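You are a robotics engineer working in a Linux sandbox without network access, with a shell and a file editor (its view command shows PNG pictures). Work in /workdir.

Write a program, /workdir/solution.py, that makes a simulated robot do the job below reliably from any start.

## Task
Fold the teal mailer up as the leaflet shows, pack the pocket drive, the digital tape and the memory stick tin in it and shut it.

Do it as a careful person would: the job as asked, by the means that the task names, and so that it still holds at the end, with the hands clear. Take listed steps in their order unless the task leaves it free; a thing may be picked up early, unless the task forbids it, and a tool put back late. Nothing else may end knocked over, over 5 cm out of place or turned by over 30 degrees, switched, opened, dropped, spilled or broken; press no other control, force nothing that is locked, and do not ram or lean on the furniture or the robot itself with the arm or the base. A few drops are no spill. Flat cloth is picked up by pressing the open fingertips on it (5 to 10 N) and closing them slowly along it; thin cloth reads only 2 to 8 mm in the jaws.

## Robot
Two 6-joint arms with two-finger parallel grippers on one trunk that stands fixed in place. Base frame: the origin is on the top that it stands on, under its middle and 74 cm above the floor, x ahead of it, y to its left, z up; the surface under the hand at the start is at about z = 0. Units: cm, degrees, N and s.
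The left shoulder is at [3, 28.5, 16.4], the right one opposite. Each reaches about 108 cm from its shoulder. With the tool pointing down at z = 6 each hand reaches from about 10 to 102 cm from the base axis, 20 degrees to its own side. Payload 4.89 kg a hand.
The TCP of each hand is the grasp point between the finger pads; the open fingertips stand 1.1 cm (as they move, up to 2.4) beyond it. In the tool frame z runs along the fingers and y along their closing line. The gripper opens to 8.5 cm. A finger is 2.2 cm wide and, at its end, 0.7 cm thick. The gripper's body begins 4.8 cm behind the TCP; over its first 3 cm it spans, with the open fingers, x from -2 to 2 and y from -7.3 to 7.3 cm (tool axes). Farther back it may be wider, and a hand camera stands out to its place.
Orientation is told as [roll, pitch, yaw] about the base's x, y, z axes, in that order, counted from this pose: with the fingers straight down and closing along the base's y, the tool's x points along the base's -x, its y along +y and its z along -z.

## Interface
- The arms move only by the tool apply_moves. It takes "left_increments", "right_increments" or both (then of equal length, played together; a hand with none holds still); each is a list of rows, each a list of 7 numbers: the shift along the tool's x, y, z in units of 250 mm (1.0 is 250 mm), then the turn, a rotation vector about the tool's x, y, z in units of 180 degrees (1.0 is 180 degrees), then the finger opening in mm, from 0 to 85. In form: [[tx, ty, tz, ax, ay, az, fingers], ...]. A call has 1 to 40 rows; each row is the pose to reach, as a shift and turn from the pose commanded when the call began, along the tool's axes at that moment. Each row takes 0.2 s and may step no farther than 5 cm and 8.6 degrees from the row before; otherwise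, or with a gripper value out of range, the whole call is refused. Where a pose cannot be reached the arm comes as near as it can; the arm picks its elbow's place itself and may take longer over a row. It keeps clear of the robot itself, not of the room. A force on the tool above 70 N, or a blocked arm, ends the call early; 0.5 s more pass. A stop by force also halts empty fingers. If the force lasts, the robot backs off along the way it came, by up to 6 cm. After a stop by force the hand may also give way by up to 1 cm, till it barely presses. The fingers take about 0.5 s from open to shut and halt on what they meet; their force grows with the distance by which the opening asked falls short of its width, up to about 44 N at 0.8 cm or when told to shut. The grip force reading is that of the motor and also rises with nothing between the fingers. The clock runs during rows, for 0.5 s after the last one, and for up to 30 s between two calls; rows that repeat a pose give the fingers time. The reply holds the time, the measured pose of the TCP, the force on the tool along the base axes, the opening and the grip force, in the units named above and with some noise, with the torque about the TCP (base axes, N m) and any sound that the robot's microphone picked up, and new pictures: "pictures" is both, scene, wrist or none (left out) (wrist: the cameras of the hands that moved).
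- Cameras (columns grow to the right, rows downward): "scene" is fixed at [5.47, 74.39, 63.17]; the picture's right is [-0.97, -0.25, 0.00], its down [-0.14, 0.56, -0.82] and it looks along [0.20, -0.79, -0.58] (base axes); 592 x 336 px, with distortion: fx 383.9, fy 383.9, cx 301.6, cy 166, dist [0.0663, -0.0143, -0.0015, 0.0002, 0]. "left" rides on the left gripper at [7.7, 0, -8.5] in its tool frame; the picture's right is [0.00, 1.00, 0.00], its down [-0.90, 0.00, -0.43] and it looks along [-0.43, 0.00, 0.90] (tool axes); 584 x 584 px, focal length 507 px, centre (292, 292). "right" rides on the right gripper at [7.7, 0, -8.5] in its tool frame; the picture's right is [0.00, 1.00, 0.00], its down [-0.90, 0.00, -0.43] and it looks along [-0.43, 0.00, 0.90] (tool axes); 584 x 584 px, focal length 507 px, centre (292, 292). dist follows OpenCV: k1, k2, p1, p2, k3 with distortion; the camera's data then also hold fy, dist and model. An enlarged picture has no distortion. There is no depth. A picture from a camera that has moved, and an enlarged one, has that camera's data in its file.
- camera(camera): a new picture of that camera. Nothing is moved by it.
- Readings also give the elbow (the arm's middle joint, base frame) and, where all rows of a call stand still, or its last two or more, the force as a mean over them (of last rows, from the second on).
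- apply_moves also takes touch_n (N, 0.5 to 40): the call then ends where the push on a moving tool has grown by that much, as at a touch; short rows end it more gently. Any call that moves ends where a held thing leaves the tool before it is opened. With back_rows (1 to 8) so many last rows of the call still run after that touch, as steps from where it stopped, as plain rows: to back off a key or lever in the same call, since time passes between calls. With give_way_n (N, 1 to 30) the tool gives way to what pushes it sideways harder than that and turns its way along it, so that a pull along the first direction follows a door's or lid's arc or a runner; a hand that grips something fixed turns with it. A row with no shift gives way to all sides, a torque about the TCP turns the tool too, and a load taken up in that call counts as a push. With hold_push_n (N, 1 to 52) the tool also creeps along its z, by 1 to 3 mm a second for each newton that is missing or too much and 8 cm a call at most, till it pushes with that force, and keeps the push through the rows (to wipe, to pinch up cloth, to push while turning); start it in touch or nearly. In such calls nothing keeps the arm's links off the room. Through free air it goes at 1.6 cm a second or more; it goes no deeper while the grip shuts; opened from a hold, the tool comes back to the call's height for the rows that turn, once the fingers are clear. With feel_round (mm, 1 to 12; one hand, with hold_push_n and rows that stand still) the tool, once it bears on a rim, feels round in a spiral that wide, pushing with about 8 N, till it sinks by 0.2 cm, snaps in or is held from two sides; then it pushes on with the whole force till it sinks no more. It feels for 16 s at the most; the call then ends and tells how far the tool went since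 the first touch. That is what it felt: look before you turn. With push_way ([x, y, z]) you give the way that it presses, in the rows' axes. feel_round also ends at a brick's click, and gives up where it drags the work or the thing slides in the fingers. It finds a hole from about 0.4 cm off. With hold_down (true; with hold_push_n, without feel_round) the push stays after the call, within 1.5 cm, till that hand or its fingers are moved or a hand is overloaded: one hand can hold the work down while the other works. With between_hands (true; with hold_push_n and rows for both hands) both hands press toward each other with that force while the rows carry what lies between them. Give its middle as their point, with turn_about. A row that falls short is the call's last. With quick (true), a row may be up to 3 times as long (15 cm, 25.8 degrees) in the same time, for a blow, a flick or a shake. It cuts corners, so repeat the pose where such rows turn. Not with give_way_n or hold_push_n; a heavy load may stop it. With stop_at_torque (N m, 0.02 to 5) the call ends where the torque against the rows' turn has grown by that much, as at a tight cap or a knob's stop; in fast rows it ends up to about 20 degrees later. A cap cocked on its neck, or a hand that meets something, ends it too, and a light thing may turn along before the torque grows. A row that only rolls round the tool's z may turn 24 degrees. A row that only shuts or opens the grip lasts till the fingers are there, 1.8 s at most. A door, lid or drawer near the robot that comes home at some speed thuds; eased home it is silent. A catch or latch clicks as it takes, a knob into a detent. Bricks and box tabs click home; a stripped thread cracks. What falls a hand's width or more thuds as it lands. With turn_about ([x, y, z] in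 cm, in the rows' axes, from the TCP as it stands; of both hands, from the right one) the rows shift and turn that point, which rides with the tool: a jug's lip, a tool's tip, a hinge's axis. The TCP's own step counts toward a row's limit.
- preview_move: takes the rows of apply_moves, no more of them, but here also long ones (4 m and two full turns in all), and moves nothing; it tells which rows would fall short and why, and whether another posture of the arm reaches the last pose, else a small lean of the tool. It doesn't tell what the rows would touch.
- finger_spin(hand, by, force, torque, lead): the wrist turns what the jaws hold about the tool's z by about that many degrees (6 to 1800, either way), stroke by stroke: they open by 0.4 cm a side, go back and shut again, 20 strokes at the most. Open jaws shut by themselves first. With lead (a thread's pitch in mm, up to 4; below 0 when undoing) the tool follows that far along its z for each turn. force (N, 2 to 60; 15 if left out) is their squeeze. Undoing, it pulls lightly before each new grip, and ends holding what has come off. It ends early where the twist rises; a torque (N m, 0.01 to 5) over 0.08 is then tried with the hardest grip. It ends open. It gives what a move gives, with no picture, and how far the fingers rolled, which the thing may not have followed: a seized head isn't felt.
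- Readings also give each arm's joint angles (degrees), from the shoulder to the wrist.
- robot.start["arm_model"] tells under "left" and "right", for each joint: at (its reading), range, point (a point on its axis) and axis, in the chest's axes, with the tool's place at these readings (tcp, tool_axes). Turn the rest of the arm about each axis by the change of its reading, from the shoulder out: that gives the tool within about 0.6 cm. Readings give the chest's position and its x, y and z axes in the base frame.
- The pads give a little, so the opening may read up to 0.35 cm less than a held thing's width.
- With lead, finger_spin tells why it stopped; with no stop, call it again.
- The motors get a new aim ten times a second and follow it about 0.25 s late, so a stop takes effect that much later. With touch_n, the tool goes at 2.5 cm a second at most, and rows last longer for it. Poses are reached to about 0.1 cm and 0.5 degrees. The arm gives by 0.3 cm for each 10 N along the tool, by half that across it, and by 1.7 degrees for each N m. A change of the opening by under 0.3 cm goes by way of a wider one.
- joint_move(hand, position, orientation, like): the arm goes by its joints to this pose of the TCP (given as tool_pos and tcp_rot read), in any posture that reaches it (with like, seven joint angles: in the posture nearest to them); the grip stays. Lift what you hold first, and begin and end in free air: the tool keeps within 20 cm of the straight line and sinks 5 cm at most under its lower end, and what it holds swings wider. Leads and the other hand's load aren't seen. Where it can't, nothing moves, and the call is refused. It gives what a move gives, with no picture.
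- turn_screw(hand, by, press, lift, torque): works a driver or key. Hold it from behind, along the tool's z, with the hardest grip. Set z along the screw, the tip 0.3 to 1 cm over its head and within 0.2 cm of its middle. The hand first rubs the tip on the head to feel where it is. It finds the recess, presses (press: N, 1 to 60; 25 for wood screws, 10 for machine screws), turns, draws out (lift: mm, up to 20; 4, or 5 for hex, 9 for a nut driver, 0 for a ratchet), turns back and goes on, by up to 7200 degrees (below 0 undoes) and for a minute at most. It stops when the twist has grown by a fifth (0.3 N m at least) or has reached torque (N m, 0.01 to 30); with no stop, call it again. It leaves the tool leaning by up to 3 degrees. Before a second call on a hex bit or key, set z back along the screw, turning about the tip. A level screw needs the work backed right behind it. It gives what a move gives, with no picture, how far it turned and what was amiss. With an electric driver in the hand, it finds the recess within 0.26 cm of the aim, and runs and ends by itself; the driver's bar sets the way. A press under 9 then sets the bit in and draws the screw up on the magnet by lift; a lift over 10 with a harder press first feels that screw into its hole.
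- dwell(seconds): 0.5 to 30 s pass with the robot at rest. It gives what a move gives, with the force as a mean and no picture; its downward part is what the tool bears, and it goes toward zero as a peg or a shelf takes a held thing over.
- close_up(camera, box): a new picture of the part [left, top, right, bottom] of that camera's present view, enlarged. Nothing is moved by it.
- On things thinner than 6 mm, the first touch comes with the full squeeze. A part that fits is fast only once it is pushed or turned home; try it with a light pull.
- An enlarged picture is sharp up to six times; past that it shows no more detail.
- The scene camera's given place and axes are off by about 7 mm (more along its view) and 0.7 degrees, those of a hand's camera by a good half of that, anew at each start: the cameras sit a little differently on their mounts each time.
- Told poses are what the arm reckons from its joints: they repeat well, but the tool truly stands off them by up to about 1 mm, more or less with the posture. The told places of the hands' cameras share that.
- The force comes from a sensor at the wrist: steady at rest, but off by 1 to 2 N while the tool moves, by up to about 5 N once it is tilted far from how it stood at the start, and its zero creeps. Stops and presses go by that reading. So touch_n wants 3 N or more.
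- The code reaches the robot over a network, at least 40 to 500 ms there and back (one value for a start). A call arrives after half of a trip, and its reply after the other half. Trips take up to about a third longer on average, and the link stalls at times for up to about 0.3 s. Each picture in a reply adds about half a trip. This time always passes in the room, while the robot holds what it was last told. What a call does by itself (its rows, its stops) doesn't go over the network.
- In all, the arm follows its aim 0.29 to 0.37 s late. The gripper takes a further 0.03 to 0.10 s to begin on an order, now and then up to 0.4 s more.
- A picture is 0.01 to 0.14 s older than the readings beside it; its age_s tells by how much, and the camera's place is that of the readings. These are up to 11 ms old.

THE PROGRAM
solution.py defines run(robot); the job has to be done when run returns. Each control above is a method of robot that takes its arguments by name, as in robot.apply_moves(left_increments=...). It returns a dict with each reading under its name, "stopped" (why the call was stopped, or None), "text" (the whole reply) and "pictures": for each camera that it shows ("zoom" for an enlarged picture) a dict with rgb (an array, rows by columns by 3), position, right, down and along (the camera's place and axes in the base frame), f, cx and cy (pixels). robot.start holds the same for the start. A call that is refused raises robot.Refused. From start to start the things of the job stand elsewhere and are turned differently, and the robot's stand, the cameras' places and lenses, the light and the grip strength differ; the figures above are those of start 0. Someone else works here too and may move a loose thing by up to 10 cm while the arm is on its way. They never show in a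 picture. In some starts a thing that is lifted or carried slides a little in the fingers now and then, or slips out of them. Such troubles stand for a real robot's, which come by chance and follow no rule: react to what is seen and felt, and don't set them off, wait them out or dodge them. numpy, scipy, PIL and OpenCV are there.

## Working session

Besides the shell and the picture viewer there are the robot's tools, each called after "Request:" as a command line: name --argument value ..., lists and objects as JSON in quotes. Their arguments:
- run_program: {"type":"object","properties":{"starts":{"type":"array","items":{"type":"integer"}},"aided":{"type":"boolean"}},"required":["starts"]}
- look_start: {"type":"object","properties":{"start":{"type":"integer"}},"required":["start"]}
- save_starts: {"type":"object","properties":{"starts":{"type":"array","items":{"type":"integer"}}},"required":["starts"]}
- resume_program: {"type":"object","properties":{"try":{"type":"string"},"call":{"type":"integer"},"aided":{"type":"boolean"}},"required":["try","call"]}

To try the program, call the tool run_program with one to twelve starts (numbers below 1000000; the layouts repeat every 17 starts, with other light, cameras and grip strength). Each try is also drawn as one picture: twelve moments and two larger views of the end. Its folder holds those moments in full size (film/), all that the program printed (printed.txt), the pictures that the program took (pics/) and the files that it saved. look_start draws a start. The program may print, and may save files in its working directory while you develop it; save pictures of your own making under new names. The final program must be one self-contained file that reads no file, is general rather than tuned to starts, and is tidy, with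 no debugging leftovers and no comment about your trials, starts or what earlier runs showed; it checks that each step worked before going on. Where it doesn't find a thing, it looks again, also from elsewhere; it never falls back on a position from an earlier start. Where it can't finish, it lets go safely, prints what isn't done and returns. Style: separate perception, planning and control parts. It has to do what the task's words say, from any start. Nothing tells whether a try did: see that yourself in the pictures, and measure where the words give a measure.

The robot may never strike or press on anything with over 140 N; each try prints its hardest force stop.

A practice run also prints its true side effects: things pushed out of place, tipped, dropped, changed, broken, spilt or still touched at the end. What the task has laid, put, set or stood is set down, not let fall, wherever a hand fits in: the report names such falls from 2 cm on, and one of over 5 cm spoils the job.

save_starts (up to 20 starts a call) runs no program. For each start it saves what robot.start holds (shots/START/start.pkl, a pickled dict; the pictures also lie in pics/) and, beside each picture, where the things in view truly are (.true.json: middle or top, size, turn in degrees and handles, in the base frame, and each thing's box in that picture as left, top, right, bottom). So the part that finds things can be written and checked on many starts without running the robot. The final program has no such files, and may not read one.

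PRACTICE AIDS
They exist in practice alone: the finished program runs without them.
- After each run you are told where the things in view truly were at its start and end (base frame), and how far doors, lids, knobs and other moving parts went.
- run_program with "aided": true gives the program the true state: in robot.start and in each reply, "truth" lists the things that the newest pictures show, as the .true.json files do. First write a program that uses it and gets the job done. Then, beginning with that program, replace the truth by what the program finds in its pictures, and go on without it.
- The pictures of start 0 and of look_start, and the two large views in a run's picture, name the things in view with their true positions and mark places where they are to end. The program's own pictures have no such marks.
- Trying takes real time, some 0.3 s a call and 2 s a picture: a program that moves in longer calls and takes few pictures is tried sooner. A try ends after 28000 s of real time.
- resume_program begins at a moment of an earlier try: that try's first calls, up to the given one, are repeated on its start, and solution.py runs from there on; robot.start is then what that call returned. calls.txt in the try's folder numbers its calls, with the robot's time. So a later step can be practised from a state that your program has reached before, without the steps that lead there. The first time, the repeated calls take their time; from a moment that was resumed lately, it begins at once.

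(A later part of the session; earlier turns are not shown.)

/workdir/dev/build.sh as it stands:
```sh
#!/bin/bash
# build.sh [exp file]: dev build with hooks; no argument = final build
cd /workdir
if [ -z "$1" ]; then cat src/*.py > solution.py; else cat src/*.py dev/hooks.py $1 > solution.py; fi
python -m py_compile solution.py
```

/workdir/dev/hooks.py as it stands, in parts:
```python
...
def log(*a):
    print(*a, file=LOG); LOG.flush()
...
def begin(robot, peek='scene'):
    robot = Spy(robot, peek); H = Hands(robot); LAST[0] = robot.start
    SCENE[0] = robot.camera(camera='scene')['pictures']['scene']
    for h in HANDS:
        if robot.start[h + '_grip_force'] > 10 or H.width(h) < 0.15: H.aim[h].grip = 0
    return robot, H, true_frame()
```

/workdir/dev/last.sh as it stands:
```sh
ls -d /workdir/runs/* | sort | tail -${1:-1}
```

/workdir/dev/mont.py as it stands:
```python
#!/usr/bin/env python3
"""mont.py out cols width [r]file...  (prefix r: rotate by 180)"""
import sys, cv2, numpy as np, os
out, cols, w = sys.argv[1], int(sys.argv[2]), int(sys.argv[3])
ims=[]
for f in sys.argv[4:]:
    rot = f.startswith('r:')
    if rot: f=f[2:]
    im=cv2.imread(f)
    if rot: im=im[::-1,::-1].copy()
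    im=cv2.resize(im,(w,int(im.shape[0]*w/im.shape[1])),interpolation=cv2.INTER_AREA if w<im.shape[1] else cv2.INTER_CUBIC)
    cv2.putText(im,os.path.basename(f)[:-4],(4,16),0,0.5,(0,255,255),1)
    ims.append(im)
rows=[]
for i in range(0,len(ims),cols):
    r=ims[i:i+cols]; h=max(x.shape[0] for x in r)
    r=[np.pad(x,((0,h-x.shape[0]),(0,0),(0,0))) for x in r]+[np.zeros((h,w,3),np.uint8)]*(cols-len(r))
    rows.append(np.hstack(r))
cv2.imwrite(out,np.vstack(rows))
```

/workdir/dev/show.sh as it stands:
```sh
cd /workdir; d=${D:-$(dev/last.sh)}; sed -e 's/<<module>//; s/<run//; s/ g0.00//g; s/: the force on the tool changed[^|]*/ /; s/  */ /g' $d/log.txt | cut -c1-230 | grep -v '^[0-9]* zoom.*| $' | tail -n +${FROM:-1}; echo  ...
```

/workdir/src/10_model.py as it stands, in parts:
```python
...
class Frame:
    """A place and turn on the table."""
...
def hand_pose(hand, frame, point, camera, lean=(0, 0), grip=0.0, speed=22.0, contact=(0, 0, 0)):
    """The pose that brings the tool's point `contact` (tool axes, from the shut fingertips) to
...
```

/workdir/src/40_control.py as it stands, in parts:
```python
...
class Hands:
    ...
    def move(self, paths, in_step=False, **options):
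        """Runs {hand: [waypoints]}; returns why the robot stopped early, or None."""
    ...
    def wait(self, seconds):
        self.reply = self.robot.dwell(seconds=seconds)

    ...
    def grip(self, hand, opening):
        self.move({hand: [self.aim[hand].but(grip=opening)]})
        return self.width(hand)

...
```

Request:
resume_program --try "022_start7" --call 76 --aided true

```text
start 7: the program ran to its end; ended at 209 s after 10 calls; force stops 0; side effects: masters is still touched; masters right side is still touched; masters right roll is still touched; masters right inner is still touched; picture: runs/023_start7/film.png
truly, at the start (base frame, cm): teal mailer middle [19.6, -12.7, 0.2], turned -78.0 degrees; pocket drive middle [7.8, 25.3, 1.3], turned -84.0 degrees; teal mailer inside top [20.0, -12.6, 0.3], turned -78.0 degrees; digital tape middle [16.4, 26.2, 1.3], turned -84.0 degrees; memory stick tin middle [24.7, 27.0, 1.4], turned -84.0 degrees; leaflet middle [62.0, -7.1, 13.3], turned -89.0 degrees; teal mailer tuck flap middle [47.3, -6.5, 0.2], turned to -0.0 degrees (shut 90.0, open 0.0); teal mailer left lid wing middle [35.9, 2.6, 0.2], turned to 0.0 degrees (shut 90.0, open 0.0); orange t-shirt middle [48.0, 38.9, 4.0], its own corners (two of the hem, then the upper outer ends) [[47.6, 30.8, 0.7], [45.7, 38.4, 0.6], [57.8, 40.5, 0.6], [40.7, 32.8, 0.8]], the middle of its top edge [53.3, 48.1, 0.7], 17% lying open; teal mailer lid middle [38.4, -8.5, 0.2], turned to -0.0 degrees (shut 90.0, open 0.0); shirt basket middle [49.0, 38.0, 3.0], turned -90.0 degrees; teal mailer left back ear middle [26.3, 1.4, 0.2], turned to 0.0 degrees (shut 90.0, open 0.0); teal mailer right lid wing middle [40.8, -19.6,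 0.2], turned to 0.0 degrees (shut 90.0, open 0.0); teal mailer back wall middle [29.1, -10.6, 0.2], turned to -0.0 degrees (shut 90.0, open 0.0); teal mailer right back ear middle [31.6, -22.6, 0.2], turned to 0.0 degrees (shut 90.0, open 0.0); teal mailer left outer wall middle [16.7, 0.4, 0.2], turned to 0.0 degrees (shut 90.0, open 0.0)
truly, at the end (base frame, cm): teal mailer middle [37.2, -8.2, 0.2], turned -90.0 degrees; pocket drive middle [7.8, 25.3, 1.3], turned -84.0 degrees; teal mailer inside top [37.6, -8.2, 0.3], turned -90.0 degrees; digital tape middle [16.4, 26.2, 1.3], turned -84.0 degrees; memory stick tin middle [24.7, 27.0, 1.4], turned -84.0 degrees; teal mailer right outer wall middle [37.1, -18.0, 3.7], turned to 90.2 degrees (shut 90.0, open 0.0); teal mailer right inner wall middle [37.1, -17.3, 4.1], turned to 117.6 degrees (shut 90.0, open 0.0); teal mailer right front ear middle [33.4, -17.7, 3.8], turned to 89.8 degrees (shut 90.0, open 0.0); teal mailer right wall top middle [37.1, -17.7, 7.4], turned to 60.7 degrees (shut 90.0, open 0.0); teal mailer left front ear middle [33.4, 1.6, 3.8], turned to 83.9 degrees (shut 90.0, open 0.0); teal mailer right back ear middle [41.0, -17.7, 3.9], turned to 89.8 degrees (shut 90.0, open 0.0); teal mailer left back ear middle [41.1, 1.8, 3.9], turned to 80.0 degrees (shut 90.0, open 0.0); teal mailer left outer wall middle [37.2, 5.2, 0.2], turned to 0.1 degrees (shut 90.0, open 0.0); teal mailer front wall middle [30.6, -8.2, 3.7], turned to 84.0 degrees (shut 90.0, open 0.0); teal mailer back wall middle [43.8, -8.2, 3.7], turned to 82.3 degrees (shut 90.0, open 0.0); teal mailer right lid wing middle [45.0, -19.6, 13.2], turned to 0.1 degrees (shut 90.0, open 0.0)
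truly, parts that move: teal mailer tuck flap turns from 90 (shut) to 0 (open) degrees: -0 at the start, -0 to 29.5 on the way, 29.5 at the end; teal mailer left lid wing turns from 90 (shut) to 0 (open) degrees: 0 at the start, 0 to 0.2 on the way, 0.2 at the end; teal mailer lid turns from 90 (shut) to 0 (open) degrees: -0 at the start, -0.4 to -0 on the way, -0.4 at the end; teal mailer left back ear turns from 90 (shut) to 0 (open) degrees: 0 at the start, 0 to 80.1 on the way, 80 at the end; teal mailer right lid wing turns from 90 (shut) to 0 (open) degrees: 0 at the start, 0 to 0.1 on the way, 0.1 at the end; teal mailer back wall turns from 90 (shut) to 0 (open) degrees: -0 at the start, -0 to 82.3 on the way, 82.3 at the end; teal mailer right back ear turns from 90 (shut) to 0 (open) degrees: 0 at the start, 0 to 90 on the way, 89.8 at the end; teal mailer left outer wall turns from 90 (shut) to 0 (open) degrees: 0 at the start, 0 to 0.1 on the way, 0.1 at the end
```

```bash
cd /workdir && dev/show.sh 4 340; d=$(dev/last.sh); python dev/mont.py tmp/m.png 2 584 $(ls $d/pics/*right.png | tail -1) $d/pics/*zoom.png
```

```text
start M[37.1, -8.2, 0.2] y-90 t0 F=84 B=82 T=30 lfe=84 lbe=80 rt=57 ri=122 drive[7.8, 25.3, 1.3] y-84 t0 tape[16.4, 26.2, 1.3] y-84 t0 tin[24.7, 27.0, 1.4] y-84 t0
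1 begin None | 
2 run 200.1 lf(-3 -3 31) R(9.2 -0.8 2.51) g1.45 f(0 0 2) | 
3 run 201.3 lf(-3 -3 31) R(9.2 -0.1 2.07) g1.45 f(-1 -2 2) | 
4 run 203.2 lf(-3 -3 31) R(9.2 -0.0 1.42) g1.45 f(-1 0 3) | 
5 run 204.7 lf(-3 -2 31) R(9.2 -0.0 1.07) g1.48 f(0 0 4) | 
6 run 206.1 lf(-3 -2 30) R(9.2 -0.1 1.00) g1.45 f(1 -1 11) | M[37.2, -8.2, 0.2] y-90 t0 ri=120
7 run 207.4 lf(-2 -2 30) R(9.2 -0.1 0.95) g1.45 f(2 -2 18) | ri=117
8 run None | rfe=90 rbe=90 ro=90
9 grip 208.7 lf(-3 -2 30) R(9.4 -0.1 0.92) g1.07 f(3 -3 18) | rt=61
/workdir/runs/023_start7
86 208.7 s close_up
```

View /workdir/tmp/m.png

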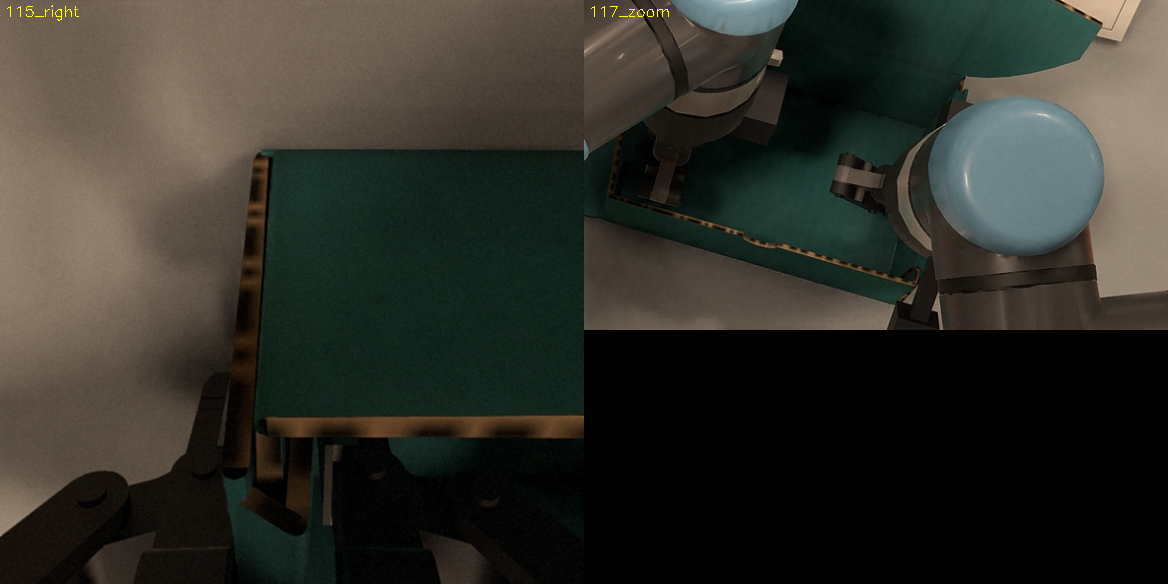

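```bash
cd /workdir && cat > dev/exp.py <<'E'
def run(robot):
    robot, H, F = begin(robot)
    F = Frame(37.1, -8.15, -90)
    hand = 'right'
    P = lambda z, lean, g=13, v=-0.8, speed=3: hand_pose(hand, F, (9.42, v, z), (0, -1), (0, -lean), g, speed)
    H.move({hand: [P(0.9, 15, 13, 0)] * 2})
    for z in (0.6, 0.3, 0.0, -0.3):
        H.move({hand: [P(z, 15, 13, 0, 0.6)]}, pictures='both')
    H.grip(hand, 9)
    robot.camera(camera='right')
    H.wait(2)
    robot.camera(camera='right')
E
dev/build.sh dev/exp.py
```

```text
(no output)
```

Request:
resume_program --try "023_start7" --call 85 --aided true

```text
start 7: the program ran to its end; ended at 220 s after 10 calls; force stops 0; side effects: masters is still touched; masters right side is still touched; masters right roll is still touched; masters right inner is still touched; picture: runs/024_start7/film.png
truly, at the start (base frame, cm): teal mailer middle [19.6, -12.7, 0.2], turned -78.0 degrees; pocket drive middle [7.8, 25.3, 1.3], turned -84.0 degrees; teal mailer inside top [20.0, -12.6, 0.3], turned -78.0 degrees; digital tape middle [16.4, 26.2, 1.3], turned -84.0 degrees; memory stick tin middle [24.7, 27.0, 1.4], turned -84.0 degrees; leaflet middle [62.0, -7.1, 13.3], turned -89.0 degrees; teal mailer tuck flap middle [47.3, -6.5, 0.2], turned to -0.0 degrees (shut 90.0, open 0.0); teal mailer left lid wing middle [35.9, 2.6, 0.2], turned to 0.0 degrees (shut 90.0, open 0.0); orange t-shirt middle [48.0, 38.9, 4.0], its own corners (two of the hem, then the upper outer ends) [[47.6, 30.8, 0.7], [45.7, 38.4, 0.6], [57.8, 40.5, 0.6], [40.7, 32.8, 0.8]], the middle of its top edge [53.3, 48.1, 0.7], 17% lying open; teal mailer lid middle [38.4, -8.5, 0.2], turned to -0.0 degrees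 (shut 90.0, open 0.0); shirt basket middle [49.0, 38.0, 3.0], turned -90.0 degrees; teal mailer left back ear middle [26.3, 1.4, 0.2], turned to 0.0 degrees (shut 90.0, open 0.0); teal mailer right lid wing middle [40.8, -19.6, 0.2], turned to 0.0 degrees (shut 90.0, open 0.0); teal mailer back wall middle [29.1, -10.6, 0.2], turned to -0.0 degrees (shut 90.0, open 0.0); teal mailer right back ear middle [31.6, -22.6, 0.2], turned to 0.0 degrees (shut 90.0, open 0.0); teal mailer left outer wall middle [16.7, 0.4, 0.2], turned to 0.0 degrees (shut 90.0, open 0.0)
truly, at the end (base frame, cm): teal mailer middle [37.2, -8.2, 0.2], turned -90.0 degrees; pocket drive middle [7.8, 25.3, 1.3], turned -84.0 degrees; teal mailer inside top [37.6, -8.2, 0.3], turned -90.0 degrees; digital tape middle [16.4, 26.2, 1.3], turned -84.0 degrees; memory stick tin middle [24.7, 27.0, 1.4], turned -84.0 degrees; teal mailer right outer wall middle [37.1, -18.0, 3.7], turned to 89.7 degrees (shut 90.0, open 0.0); teal mailer right inner wall middle [37.2, -17.2, 4.0], turned to 106.7 degrees (shut 90.0, open 0.0); teal mailer right front ear middle [33.4, -17.7, 3.8], turned to 89.5 degrees (shut 90.0, open 0.0); teal mailer right wall top middle [37.1, -17.7, 7.4], turned to 69.9 degrees (shut 90.0, open 0.0); teal mailer left front ear middle [33.4, 1.6, 3.8], turned to 83.9 degrees (shut 90.0, open 0.0); teal mailer left back ear middle [41.1, 1.8, 3.9], turned to 80.0 degrees (shut 90.0, open 0.0); teal mailer left outer wall middle [37.2, 5.2, 0.2], turned to 0.1 degrees (shut 90.0, open 0.0); teal mailer front wall middle [30.7, -8.2, 3.7], turned to 84.0 degrees (shut 90.0, open 0.0); teal mailer back wall middle [43.8, -8.2, 3.7], turned to 82.9 degrees (shut 90.0, open 0.0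); teal mailer right lid wing middle [44.9, -19.6, 13.2], turned to 0.1 degrees (shut 90.0, open 0.0); teal mailer left lid wing middle [45.0, 3.1, 13.2], turned to 0.2 degrees (shut 90.0, open 0.0)
truly, parts that move: teal mailer tuck flap turns from 90 (shut) to 0 (open) degrees: -0 at the start, -0 to -0 on the way, -0 at the end; teal mailer left lid wing turns from 90 (shut) to 0 (open) degrees: 0 at the start, 0 to 0.2 on the way, 0.2 at the end; teal mailer lid turns from 90 (shut) to 0 (open) degrees: -0 at the start, -0 to -0 on the way, -0 at the end; teal mailer left back ear turns from 90 (shut) to 0 (open) degrees: 0 at the start, 0 to 80 on the way, 80 at the end; teal mailer right lid wing turns from 90 (shut) to 0 (open) degrees: 0 at the start, 0 to 0.1 on the way, 0.1 at the end; teal mailer back wall turns from 90 (shut) to 0 (open) degrees: -0 at the start, -0 to 82.9 on the way, 82.9 at the end; teal mailer right back ear turns from 90 (shut) to 0 (open) degrees: 0 at the start, 0 to 0 on the way, 0 at the end; teal mailer left outer wall turns from 90 (shut) to 0 (open) degrees: 0 at the start, 0 to 0.1 on the way, 0.1 at the end
```

```bash
cd /workdir && dev/show.sh 4 340 2>/dev/null; d=$(dev/last.sh); python dev/mont.py tmp/m.png 2 584 $(ls $d/pics/*right.png | tail -1)
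```

```text
start M[37.2, -8.2, 0.2] y-90 t0 F=84 B=82 lfe=84 rfe=90 lbe=80 ro=90 rt=61 ri=118 drive[7.8, 25.3, 1.3] y-84 t0 tape[16.4, 26.2, 1.3] y-84 t0 tin[24.7, 27.0, 1.4] y-84 t0
1 begin None | 
2 run 210.7 lf(-2 -2 30) R(9.3 -0.1 0.92) g1.35 f(1 -3 18) | rt=62 ri=113
3 run 212.1 lf(-3 -2 31) R(9.3 -0.1 0.88) g1.35 f(2 -4 25) | rt=66 ri=110
4 run 213.4 lf(-2 -2 30) R(9.2 -0.1 0.82) g1.40 f(3 -5 32) | rt=70 ri=106
5 run 214.8 lf(-2 -1 30) R(9.2 -0.0 0.80) g1.40 f(4 -7 40) | 
6 run 216.2 lf(-2 -2 30) R(9.2 -0.0 0.78) g1.40 f(5 -7 49) | 
7 grip 217.4 lf(-3 -2 30) R(9.3 -0.1 0.77) g1.40 f(8 -6 42) | 
8 run None | 
9 wait 220.1 lf(-3 -1 29) rf(9 -5 51) | 
10 run None | 
/workdir/runs/024_start7
95 220.1 s camera
```

```bash
cd /workdir && d=$(dev/last.sh); python - <<E
import cv2,glob,numpy as np
f=sorted(glob.glob('$d/pics/*right.png'))[-1]
im=cv2.imread(f)[340:584,150:420]
im=cv2.resize((255*(im/255.)**0.55).astype('uint8'),None,fx=3,fy=3,interpolation=cv2.INTER_CUBIC)
cv2.imwrite('tmp/m.png',im)
E
```

```text
(no output)
```

View /workdir/tmp/m.png

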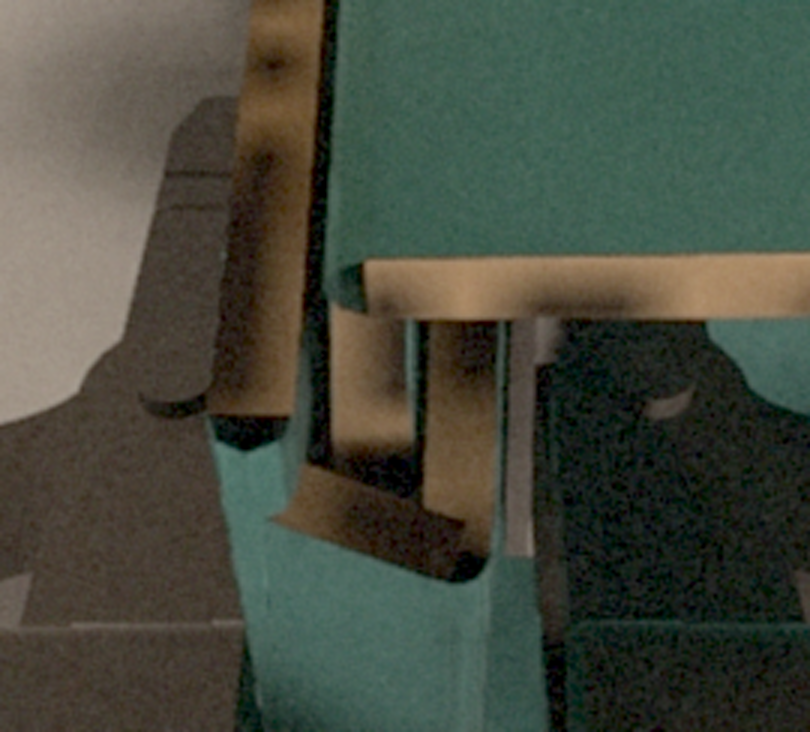

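```bash
cd /workdir && cat > dev/exp.py <<'E'
def run(robot):
    robot, H, F = begin(robot, 'both')
    F = Frame(37.1, -8.2, -90)
    hand = 'right'
    P = lambda z, lean, g=13, v=-0.8, speed=3: hand_pose(hand, F, (9.48, v, z), (0, -1), (0, -lean), g, speed)
    H.move({hand: [P(1.5, 15, 14, 0)] * 2})
    H.move({hand: [P(1.4, 15, 7, 0)] * 3})
    for z in (1.0, 0.6, 0.3, 0.0, -0.3):
        H.move({hand: [P(z, 15, 7, 0, 0.6)]})
    H.wait(2)
    robot.camera(camera='right')
    H.move({hand: [P(1.5, 15, 7, 0)] * 2})
    H.move({hand: [P(1.5, 15, 25, 0)] * 2})
E
dev/build.sh dev/exp.py
```

```text
(no output)
```

Request:
resume_program --try "023_start7" --call 81 --aided true

```text
start 7: the program ran to its end; ended at 221 s after 12 calls; force stops 0; side effects: masters is still touched; picture: runs/025_start7/film.png
truly, at the start (base frame, cm): teal mailer middle [19.6, -12.7, 0.2], turned -78.0 degrees; pocket drive middle [7.8, 25.3, 1.3], turned -84.0 degrees; teal mailer inside top [20.0, -12.6, 0.3], turned -78.0 degrees; digital tape middle [16.4, 26.2, 1.3], turned -84.0 degrees; memory stick tin middle [24.7, 27.0, 1.4], turned -84.0 degrees; leaflet middle [62.0, -7.1, 13.3], turned -89.0 degrees; teal mailer tuck flap middle [47.3, -6.5, 0.2], turned to -0.0 degrees (shut 90.0, open 0.0); teal mailer left lid wing middle [35.9, 2.6, 0.2], turned to 0.0 degrees (shut 90.0, open 0.0); orange t-shirt middle [48.0, 38.9, 4.0], its own corners (two of the hem, then the upper outer ends) [[47.6, 30.8, 0.7], [45.7, 38.4, 0.6], [57.8, 40.5, 0.6], [40.7, 32.8, 0.8]], the middle of its top edge [53.3, 48.1, 0.7], 17% lying open; teal mailer lid middle [38.4, -8.5, 0.2], turned to -0.0 degrees (shut 90.0, open 0.0); shirt basket middle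 [49.0, 38.0, 3.0], turned -90.0 degrees; teal mailer left back ear middle [26.3, 1.4, 0.2], turned to 0.0 degrees (shut 90.0, open 0.0); teal mailer right lid wing middle [40.8, -19.6, 0.2], turned to 0.0 degrees (shut 90.0, open 0.0); teal mailer back wall middle [29.1, -10.6, 0.2], turned to -0.0 degrees (shut 90.0, open 0.0); teal mailer right back ear middle [31.6, -22.6, 0.2], turned to 0.0 degrees (shut 90.0, open 0.0); teal mailer left outer wall middle [16.7, 0.4, 0.2], turned to 0.0 degrees (shut 90.0, open 0.0)
truly, at the end (base frame, cm): teal mailer middle [37.2, -8.2, 0.2], turned -90.0 degrees; pocket drive middle [7.8, 25.3, 1.3], turned -84.0 degrees; teal mailer inside top [37.6, -8.2, 0.3], turned -90.0 degrees; digital tape middle [16.4, 26.2, 1.3], turned -84.0 degrees; memory stick tin middle [24.7, 27.0, 1.4], turned -84.0 degrees; teal mailer right outer wall middle [37.1, -18.1, 3.7], turned to 89.9 degrees (shut 90.0, open 0.0); teal mailer right inner wall middle [37.1, -17.4, 4.0], turned to 108.4 degrees (shut 90.0, open 0.0); teal mailer right front ear middle [33.3, -17.7, 3.8], turned to 89.6 degrees (shut 90.0, open 0.0); teal mailer right wall top middle [37.1, -17.7, 7.4], turned to 70.7 degrees (shut 90.0, open 0.0); teal mailer left front ear middle [33.4, 1.6, 3.8], turned to 83.9 degrees (shut 90.0, open 0.0); teal mailer left back ear middle [41.0, 1.7, 3.9], turned to 80.0 degrees (shut 90.0, open 0.0); teal mailer left outer wall middle [37.2, 5.2, 0.2], turned to 0.6 degrees (shut 90.0, open 0.0); teal mailer front wall middle [30.6, -8.2, 3.7], turned to 84.1 degrees (shut 90.0, open 0.0); teal mailer back wall middle [43.7, -8.3, 3.7], turned to 83.5 degrees (shut 90.0, open 0.0); teal mailer right lid wing middle [44.7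, -19.6, 13.2], turned to 0.1 degrees (shut 90.0, open 0.0); teal mailer left lid wing middle [44.9, 3.1, 13.2], turned to 0.2 degrees (shut 90.0, open 0.0)
truly, parts that move: teal mailer tuck flap turns from 90 (shut) to 0 (open) degrees: -0 at the start, -0 to -0 on the way, -0 at the end; teal mailer left lid wing turns from 90 (shut) to 0 (open) degrees: 0 at the start, 0 to 0.2 on the way, 0.2 at the end; teal mailer lid turns from 90 (shut) to 0 (open) degrees: -0 at the start, -0 to -0 on the way, -0 at the end; teal mailer left back ear turns from 90 (shut) to 0 (open) degrees: 0 at the start, 0 to 80 on the way, 80 at the end; teal mailer right lid wing turns from 90 (shut) to 0 (open) degrees: 0 at the start, 0 to 0.1 on the way, 0.1 at the end; teal mailer back wall turns from 90 (shut) to 0 (open) degrees: -0 at the start, -0 to 83.5 on the way, 83.5 at the end; teal mailer right back ear turns from 90 (shut) to 0 (open) degrees: 0 at the start, 0 to 0 on the way, 0 at the end; teal mailer left outer wall turns from 90 (shut) to 0 (open) degrees: 0 at the start, 0 to 1.6 on the way, 0.6 at the end
```

```bash
cd /workdir && dev/show.sh 4 340 2>/dev/null
```

```text
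start M[37.1, -8.2, 0.2] y-90 t0 F=84 B=82 lfe=84 rfe=90 lbe=80 ro=90 rt=54 ri=121 drive[7.8, 25.3, 1.3] y-84 t0 tape[16.4, 26.2, 1.3] y-84 t0 tin[24.7, 27.0, 1.4] y-84 t0
1 begin None | 
2 run 206.0 lf(-3 -2 30) R(9.4 -0.1 1.28) g1.45 f(-3 -1 -1) | M[37.2, -8.2, 0.2] y-90 t0
3 run 207.4 lf(-3 -2 30) R(9.5 -0.1 1.28) g0.93 f(1 -1 0) | rt=59
4 run 208.8 lf(-3 -2 30) R(9.5 -0.1 1.27) g0.93 f(1 -2 8) | 
5 run 210.3 lf(-2 -2 30) R(9.5 -0.0 1.03) g0.95 f(2 -1 10) | rt=60 ri=119
6 run 211.7 lf(-3 -2 30) R(9.5 -0.0 0.98) g0.95 f(2 -3 18) | 
7 run 213.1 lf(-3 -2 30) R(9.5 -0.0 0.94) g0.93 f(2 -1 23) | rt=62 ri=117
8 run 214.5 lf(-3 -2 30) R(9.5 -0.0 0.85) g0.93 f(3 -3 32) | rt=67 ri=113
9 wait 217.1 lf(-2 -2 30) rf(2 -2 29) | rt=76 ri=104
10 run None | 
11 run 218.7 lf(-4 -2 32) R(9.5 -0.0 1.23) g0.95 f(-1 1 -8) | M[37.1, -8.2, 0.3] y-90 t1 B=84 lo=2 rt=73 ri=107
12 run 220.5 lf(0 -2 28) R(9.5 -0.1 1.24) g2.48 f(0 0 -1) | M[37.2, -8.2, 0.2] y-90 t0 rt=71
/workdir/runs/025_start7
93 220.5 s apply_moves
```

```bash
cd /workdir; cat > dev/exp.py <<'E'
def run(robot):
    robot, H, F = begin(robot, 'both')
    log(robot.start['text'][:1500]); log(list(robot.start))
    F = Frame(37.1, -8.2, -90)
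    hand = 'right'
    P = lambda z, lean, g=13, v=-0.8, speed=3: hand_pose(hand, F, (9.48, v, z), (0, -1), (0, -lean), g, speed)
    H.aim[hand] = P(-0.3, 15, 7, 0)
    for z in (-0.6, -0.9, -1.2):
        H.move({hand: [P(z, 15, 7, 0, 0.6)]})
        H.wait(2); log([l[:100] for l in H.reply['text'].split('\n') if not l.startswith(('left_', 'right_'))])
    robot.camera(camera='right')
    H.move({hand: [P(-1.2, 15, 25, 0)] * 2})
    H.move({hand: [P(1.5, 15, 25, 0)] * 2})
    H.wait(2)
E
dev/build.sh dev/exp.py
```

```text
(no output)
```

Request:
resume_program --try "025_start7" --call 90 --aided true

```text
start 7: the program crashed; ended at 228 s after 6 calls; force stops 1, the hardest at 72 N; side effects: masters is still touched; masters right side is still touched; masters right roll is still touched; masters right inner is still touched; picture: runs/026_start7/film.png
truly, at the start (base frame, cm): teal mailer middle [19.6, -12.7, 0.2], turned -78.0 degrees; pocket drive middle [7.8, 25.3, 1.3], turned -84.0 degrees; teal mailer inside top [20.0, -12.6, 0.3], turned -78.0 degrees; digital tape middle [16.4, 26.2, 1.3], turned -84.0 degrees; memory stick tin middle [24.7, 27.0, 1.4], turned -84.0 degrees; leaflet middle [62.0, -7.1, 13.3], turned -89.0 degrees; teal mailer tuck flap middle [47.3, -6.5, 0.2], turned to -0.0 degrees (shut 90.0, open 0.0); teal mailer left lid wing middle [35.9, 2.6, 0.2], turned to 0.0 degrees (shut 90.0, open 0.0); orange t-shirt middle [48.0, 38.9, 4.0], its own corners (two of the hem, then the upper outer ends) [[47.6, 30.8, 0.7], [45.7, 38.4, 0.6], [57.8, 40.5, 0.6], [40.7, 32.8, 0.8]], the middle of its top edge [53.3, 48.1, 0.7], 17% lying open; teal mailer lid middle [38.4, -8.5, 0.2], turned to -0.0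 degrees (shut 90.0, open 0.0); shirt basket middle [49.0, 38.0, 3.0], turned -90.0 degrees; teal mailer left back ear middle [26.3, 1.4, 0.2], turned to 0.0 degrees (shut 90.0, open 0.0); teal mailer right lid wing middle [40.8, -19.6, 0.2], turned to 0.0 degrees (shut 90.0, open 0.0); teal mailer back wall middle [29.1, -10.6, 0.2], turned to -0.0 degrees (shut 90.0, open 0.0); teal mailer right back ear middle [31.6, -22.6, 0.2], turned to 0.0 degrees (shut 90.0, open 0.0); teal mailer left outer wall middle [16.7, 0.4, 0.2], turned to 0.0 degrees (shut 90.0, open 0.0)
truly, at the end (base frame, cm): teal mailer middle [37.2, -8.1, 0.2], turned -90.0 degrees; pocket drive middle [7.8, 25.3, 1.3], turned -84.0 degrees; teal mailer inside top [37.6, -8.1, 0.3], turned -90.0 degrees; digital tape middle [16.4, 26.2, 1.3], turned -84.0 degrees; memory stick tin middle [24.7, 27.0, 1.4], turned -84.0 degrees; teal mailer right outer wall middle [37.2, -18.0, 3.7], turned to 89.6 degrees (shut 90.0, open 0.0); teal mailer right inner wall middle [37.2, -17.3, 3.8], turned to 90.0 degrees (shut 90.0, open 0.0); teal mailer right front ear middle [33.5, -17.7, 3.8], turned to 89.5 degrees (shut 90.0, open 0.0); teal mailer right wall top middle [37.2, -17.7, 7.3], turned to 90.4 degrees (shut 90.0, open 0.0); teal mailer left front ear middle [33.5, 1.6, 3.8], turned to 83.9 degrees (shut 90.0, open 0.0); teal mailer left back ear middle [41.0, 1.8, 3.8], turned to 80.0 degrees (shut 90.0, open 0.0); teal mailer left outer wall middle [37.2, 5.3, 0.2], turned to 0.2 degrees (shut 90.0, open 0.0); teal mailer front wall middle [30.7, -8.1, 3.7], turned to 84.4 degrees (shut 90.0, open 0.0); teal mailer back wall middle [43.7, -8.1, 3.7], turned to 84.4 degrees (shut 90.0,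 open 0.0); teal mailer right lid wing middle [44.7, -19.5, 13.2], turned to 0.1 degrees (shut 90.0, open 0.0); teal mailer left lid wing middle [44.7, 3.2, 13.2], turned to 0.2 degrees (shut 90.0, open 0.0)
truly, parts that move: teal mailer tuck flap turns from 90 (shut) to 0 (open) degrees: -0 at the start, -0 to -0 on the way, -0 at the end; teal mailer left lid wing turns from 90 (shut) to 0 (open) degrees: 0 at the start, 0 to 0.2 on the way, 0.2 at the end; teal mailer lid turns from 90 (shut) to 0 (open) degrees: -0 at the start, -0 to -0 on the way, -0 at the end; teal mailer left back ear turns from 90 (shut) to 0 (open) degrees: 0 at the start, 0 to 80 on the way, 80 at the end; teal mailer right lid wing turns from 90 (shut) to 0 (open) degrees: 0 at the start, 0 to 0.1 on the way, 0.1 at the end; teal mailer back wall turns from 90 (shut) to 0 (open) degrees: -0 at the start, -0 to 84.4 on the way, 84.4 at the end; teal mailer right back ear turns from 90 (shut) to 0 (open) degrees: 0 at the start, 0 to 0 on the way, 0 at the end; teal mailer left outer wall turns from 90 (shut) to 0 (open) degrees: 0 at the start, 0 to 0.2 on the way, 0.2 at the end
Traceback (most recent call last):
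  File "solution.py", line 539, in run
    H.move({hand: [P(z, 15, 7, 0, 0.6)]})
    ~~~~~~^^^^^^^^^^^^^^^^^^^^^^^^^^^^^^^
  File "solution.py", line 247, in move
    raise Failure('a hand met something hard')
<run_path>.Failure: a hand met something hard
```

```bash
cd /workdir && dev/show.sh 4 340 2>/dev/null
```

```text
start M[37.2, -8.2, 0.2] y-90 t0 F=84 B=83 lfe=84 rfe=90 lbe=80 ro=90 rt=76 ri=104 drive[7.8, 25.3, 1.3] y-84 t0 tape[16.4, 26.2, 1.3] y-84 t0 tin[24.7, 27.0, 1.4] y-84 t0
1 begin None | 
t: 217.1
left_tool_pos: [36.43, -1.58, 2.65]
left_tcp_rot: [0.5, -0.2, -89.9]
left_contact_force: [-1.9, 2.4, 30.1]
left_mean force: [-1.9, 2.46, 29.87]
left_still pressing with: 30
left_wrist_torque: [0.2, 0.08, 0.04]
left_grip_width: 0.0
left_grip_force: 23.2
left_joint angles: [40.5, 21.0, 0.0, 117.5, 138.9, 90.1, -49.4]
left_elbow: [17.1, 31.58, 56.11]
right_tool_pos: [36.56, -17.67, 3.09]
right_tcp_rot: [-0.1, -14.9, -0.1]
right_contact_force: [-1.7, -2.1, 29.0]
right_mean force: [-2.1, -2.46, 31.01]
right_wrist_torque: [-0.23, 0.31, -0.14]
right_grip_width: 0.93
right_grip_force: 6.9
right_joint angles: [22.2, 5.1, 0.0, 147.1, 166.0, 95.7, 21.6]
right_elbow: [9.19, -39.91, 58.68]
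chest position: [-0.01, -0.0, 16.39]
chest axes: [[1.0, 0.0, 0.0007], [0.0, 1.0, -0.0002], [-0.0007, 0.0002, 1.0]]
['stopped', 'text', 't', 'left_tool_pos', 'left_tcp_rot', 'left_contact_force', 'left_mean force', 'left_still pressing with', 'left_wrist_torque', 'left_grip_width', 'left_grip_force', 'left_joint angles', 'left_elbow', 'right_to
2 run 218.5 lf(-3 -2 30) R(9.5 -0.0 0.72) g0.93 f(3 -3 35) heard: click, click | rt=81 ri=100
3 wait 221.2 lf(-3 -2 29) rf(2 -3 34) | rt=85 ri=95
['t: 221.2', 'chest position: [-0.01, -0.0, 16.39]', 'chest axes: [[1.0, 0.0, 0.0008], [0.0, 1.0, -0.0002], [-0.0008, 0.0002, 1.0]]']
4 run 222.5 lf(-3 -2 29) R(9.5 -0.0 0.63) g0.93 f(4 -4 45) | rt=87 ri=94
5 wait 225.1 lf(-2 -2 30) rf(4 -3 45) | rt=88 ri=92
['t: 225.1', 'chest position: [-0.01, -0.0, 16.39]', 'chest axes: [[1.0, 0.0, 0.0009], [0.0, 1.0, -0.0003], [-0.0009, 0.0003, 1.0]]']
6 run 227.8 R(9.5 -0.0 0.62) g0.93 f(0 0 5) stops so far: 1, the hardest at 72 N stopped in row 11 (right hand): the force on the tool passed its limit at 72 N (the readings are from after th | M[37.2, -8.1, 0.2] y-90 t0 rt=90 ri=
/workdir/runs/026_start7
96 227.8 s apply_moves
```

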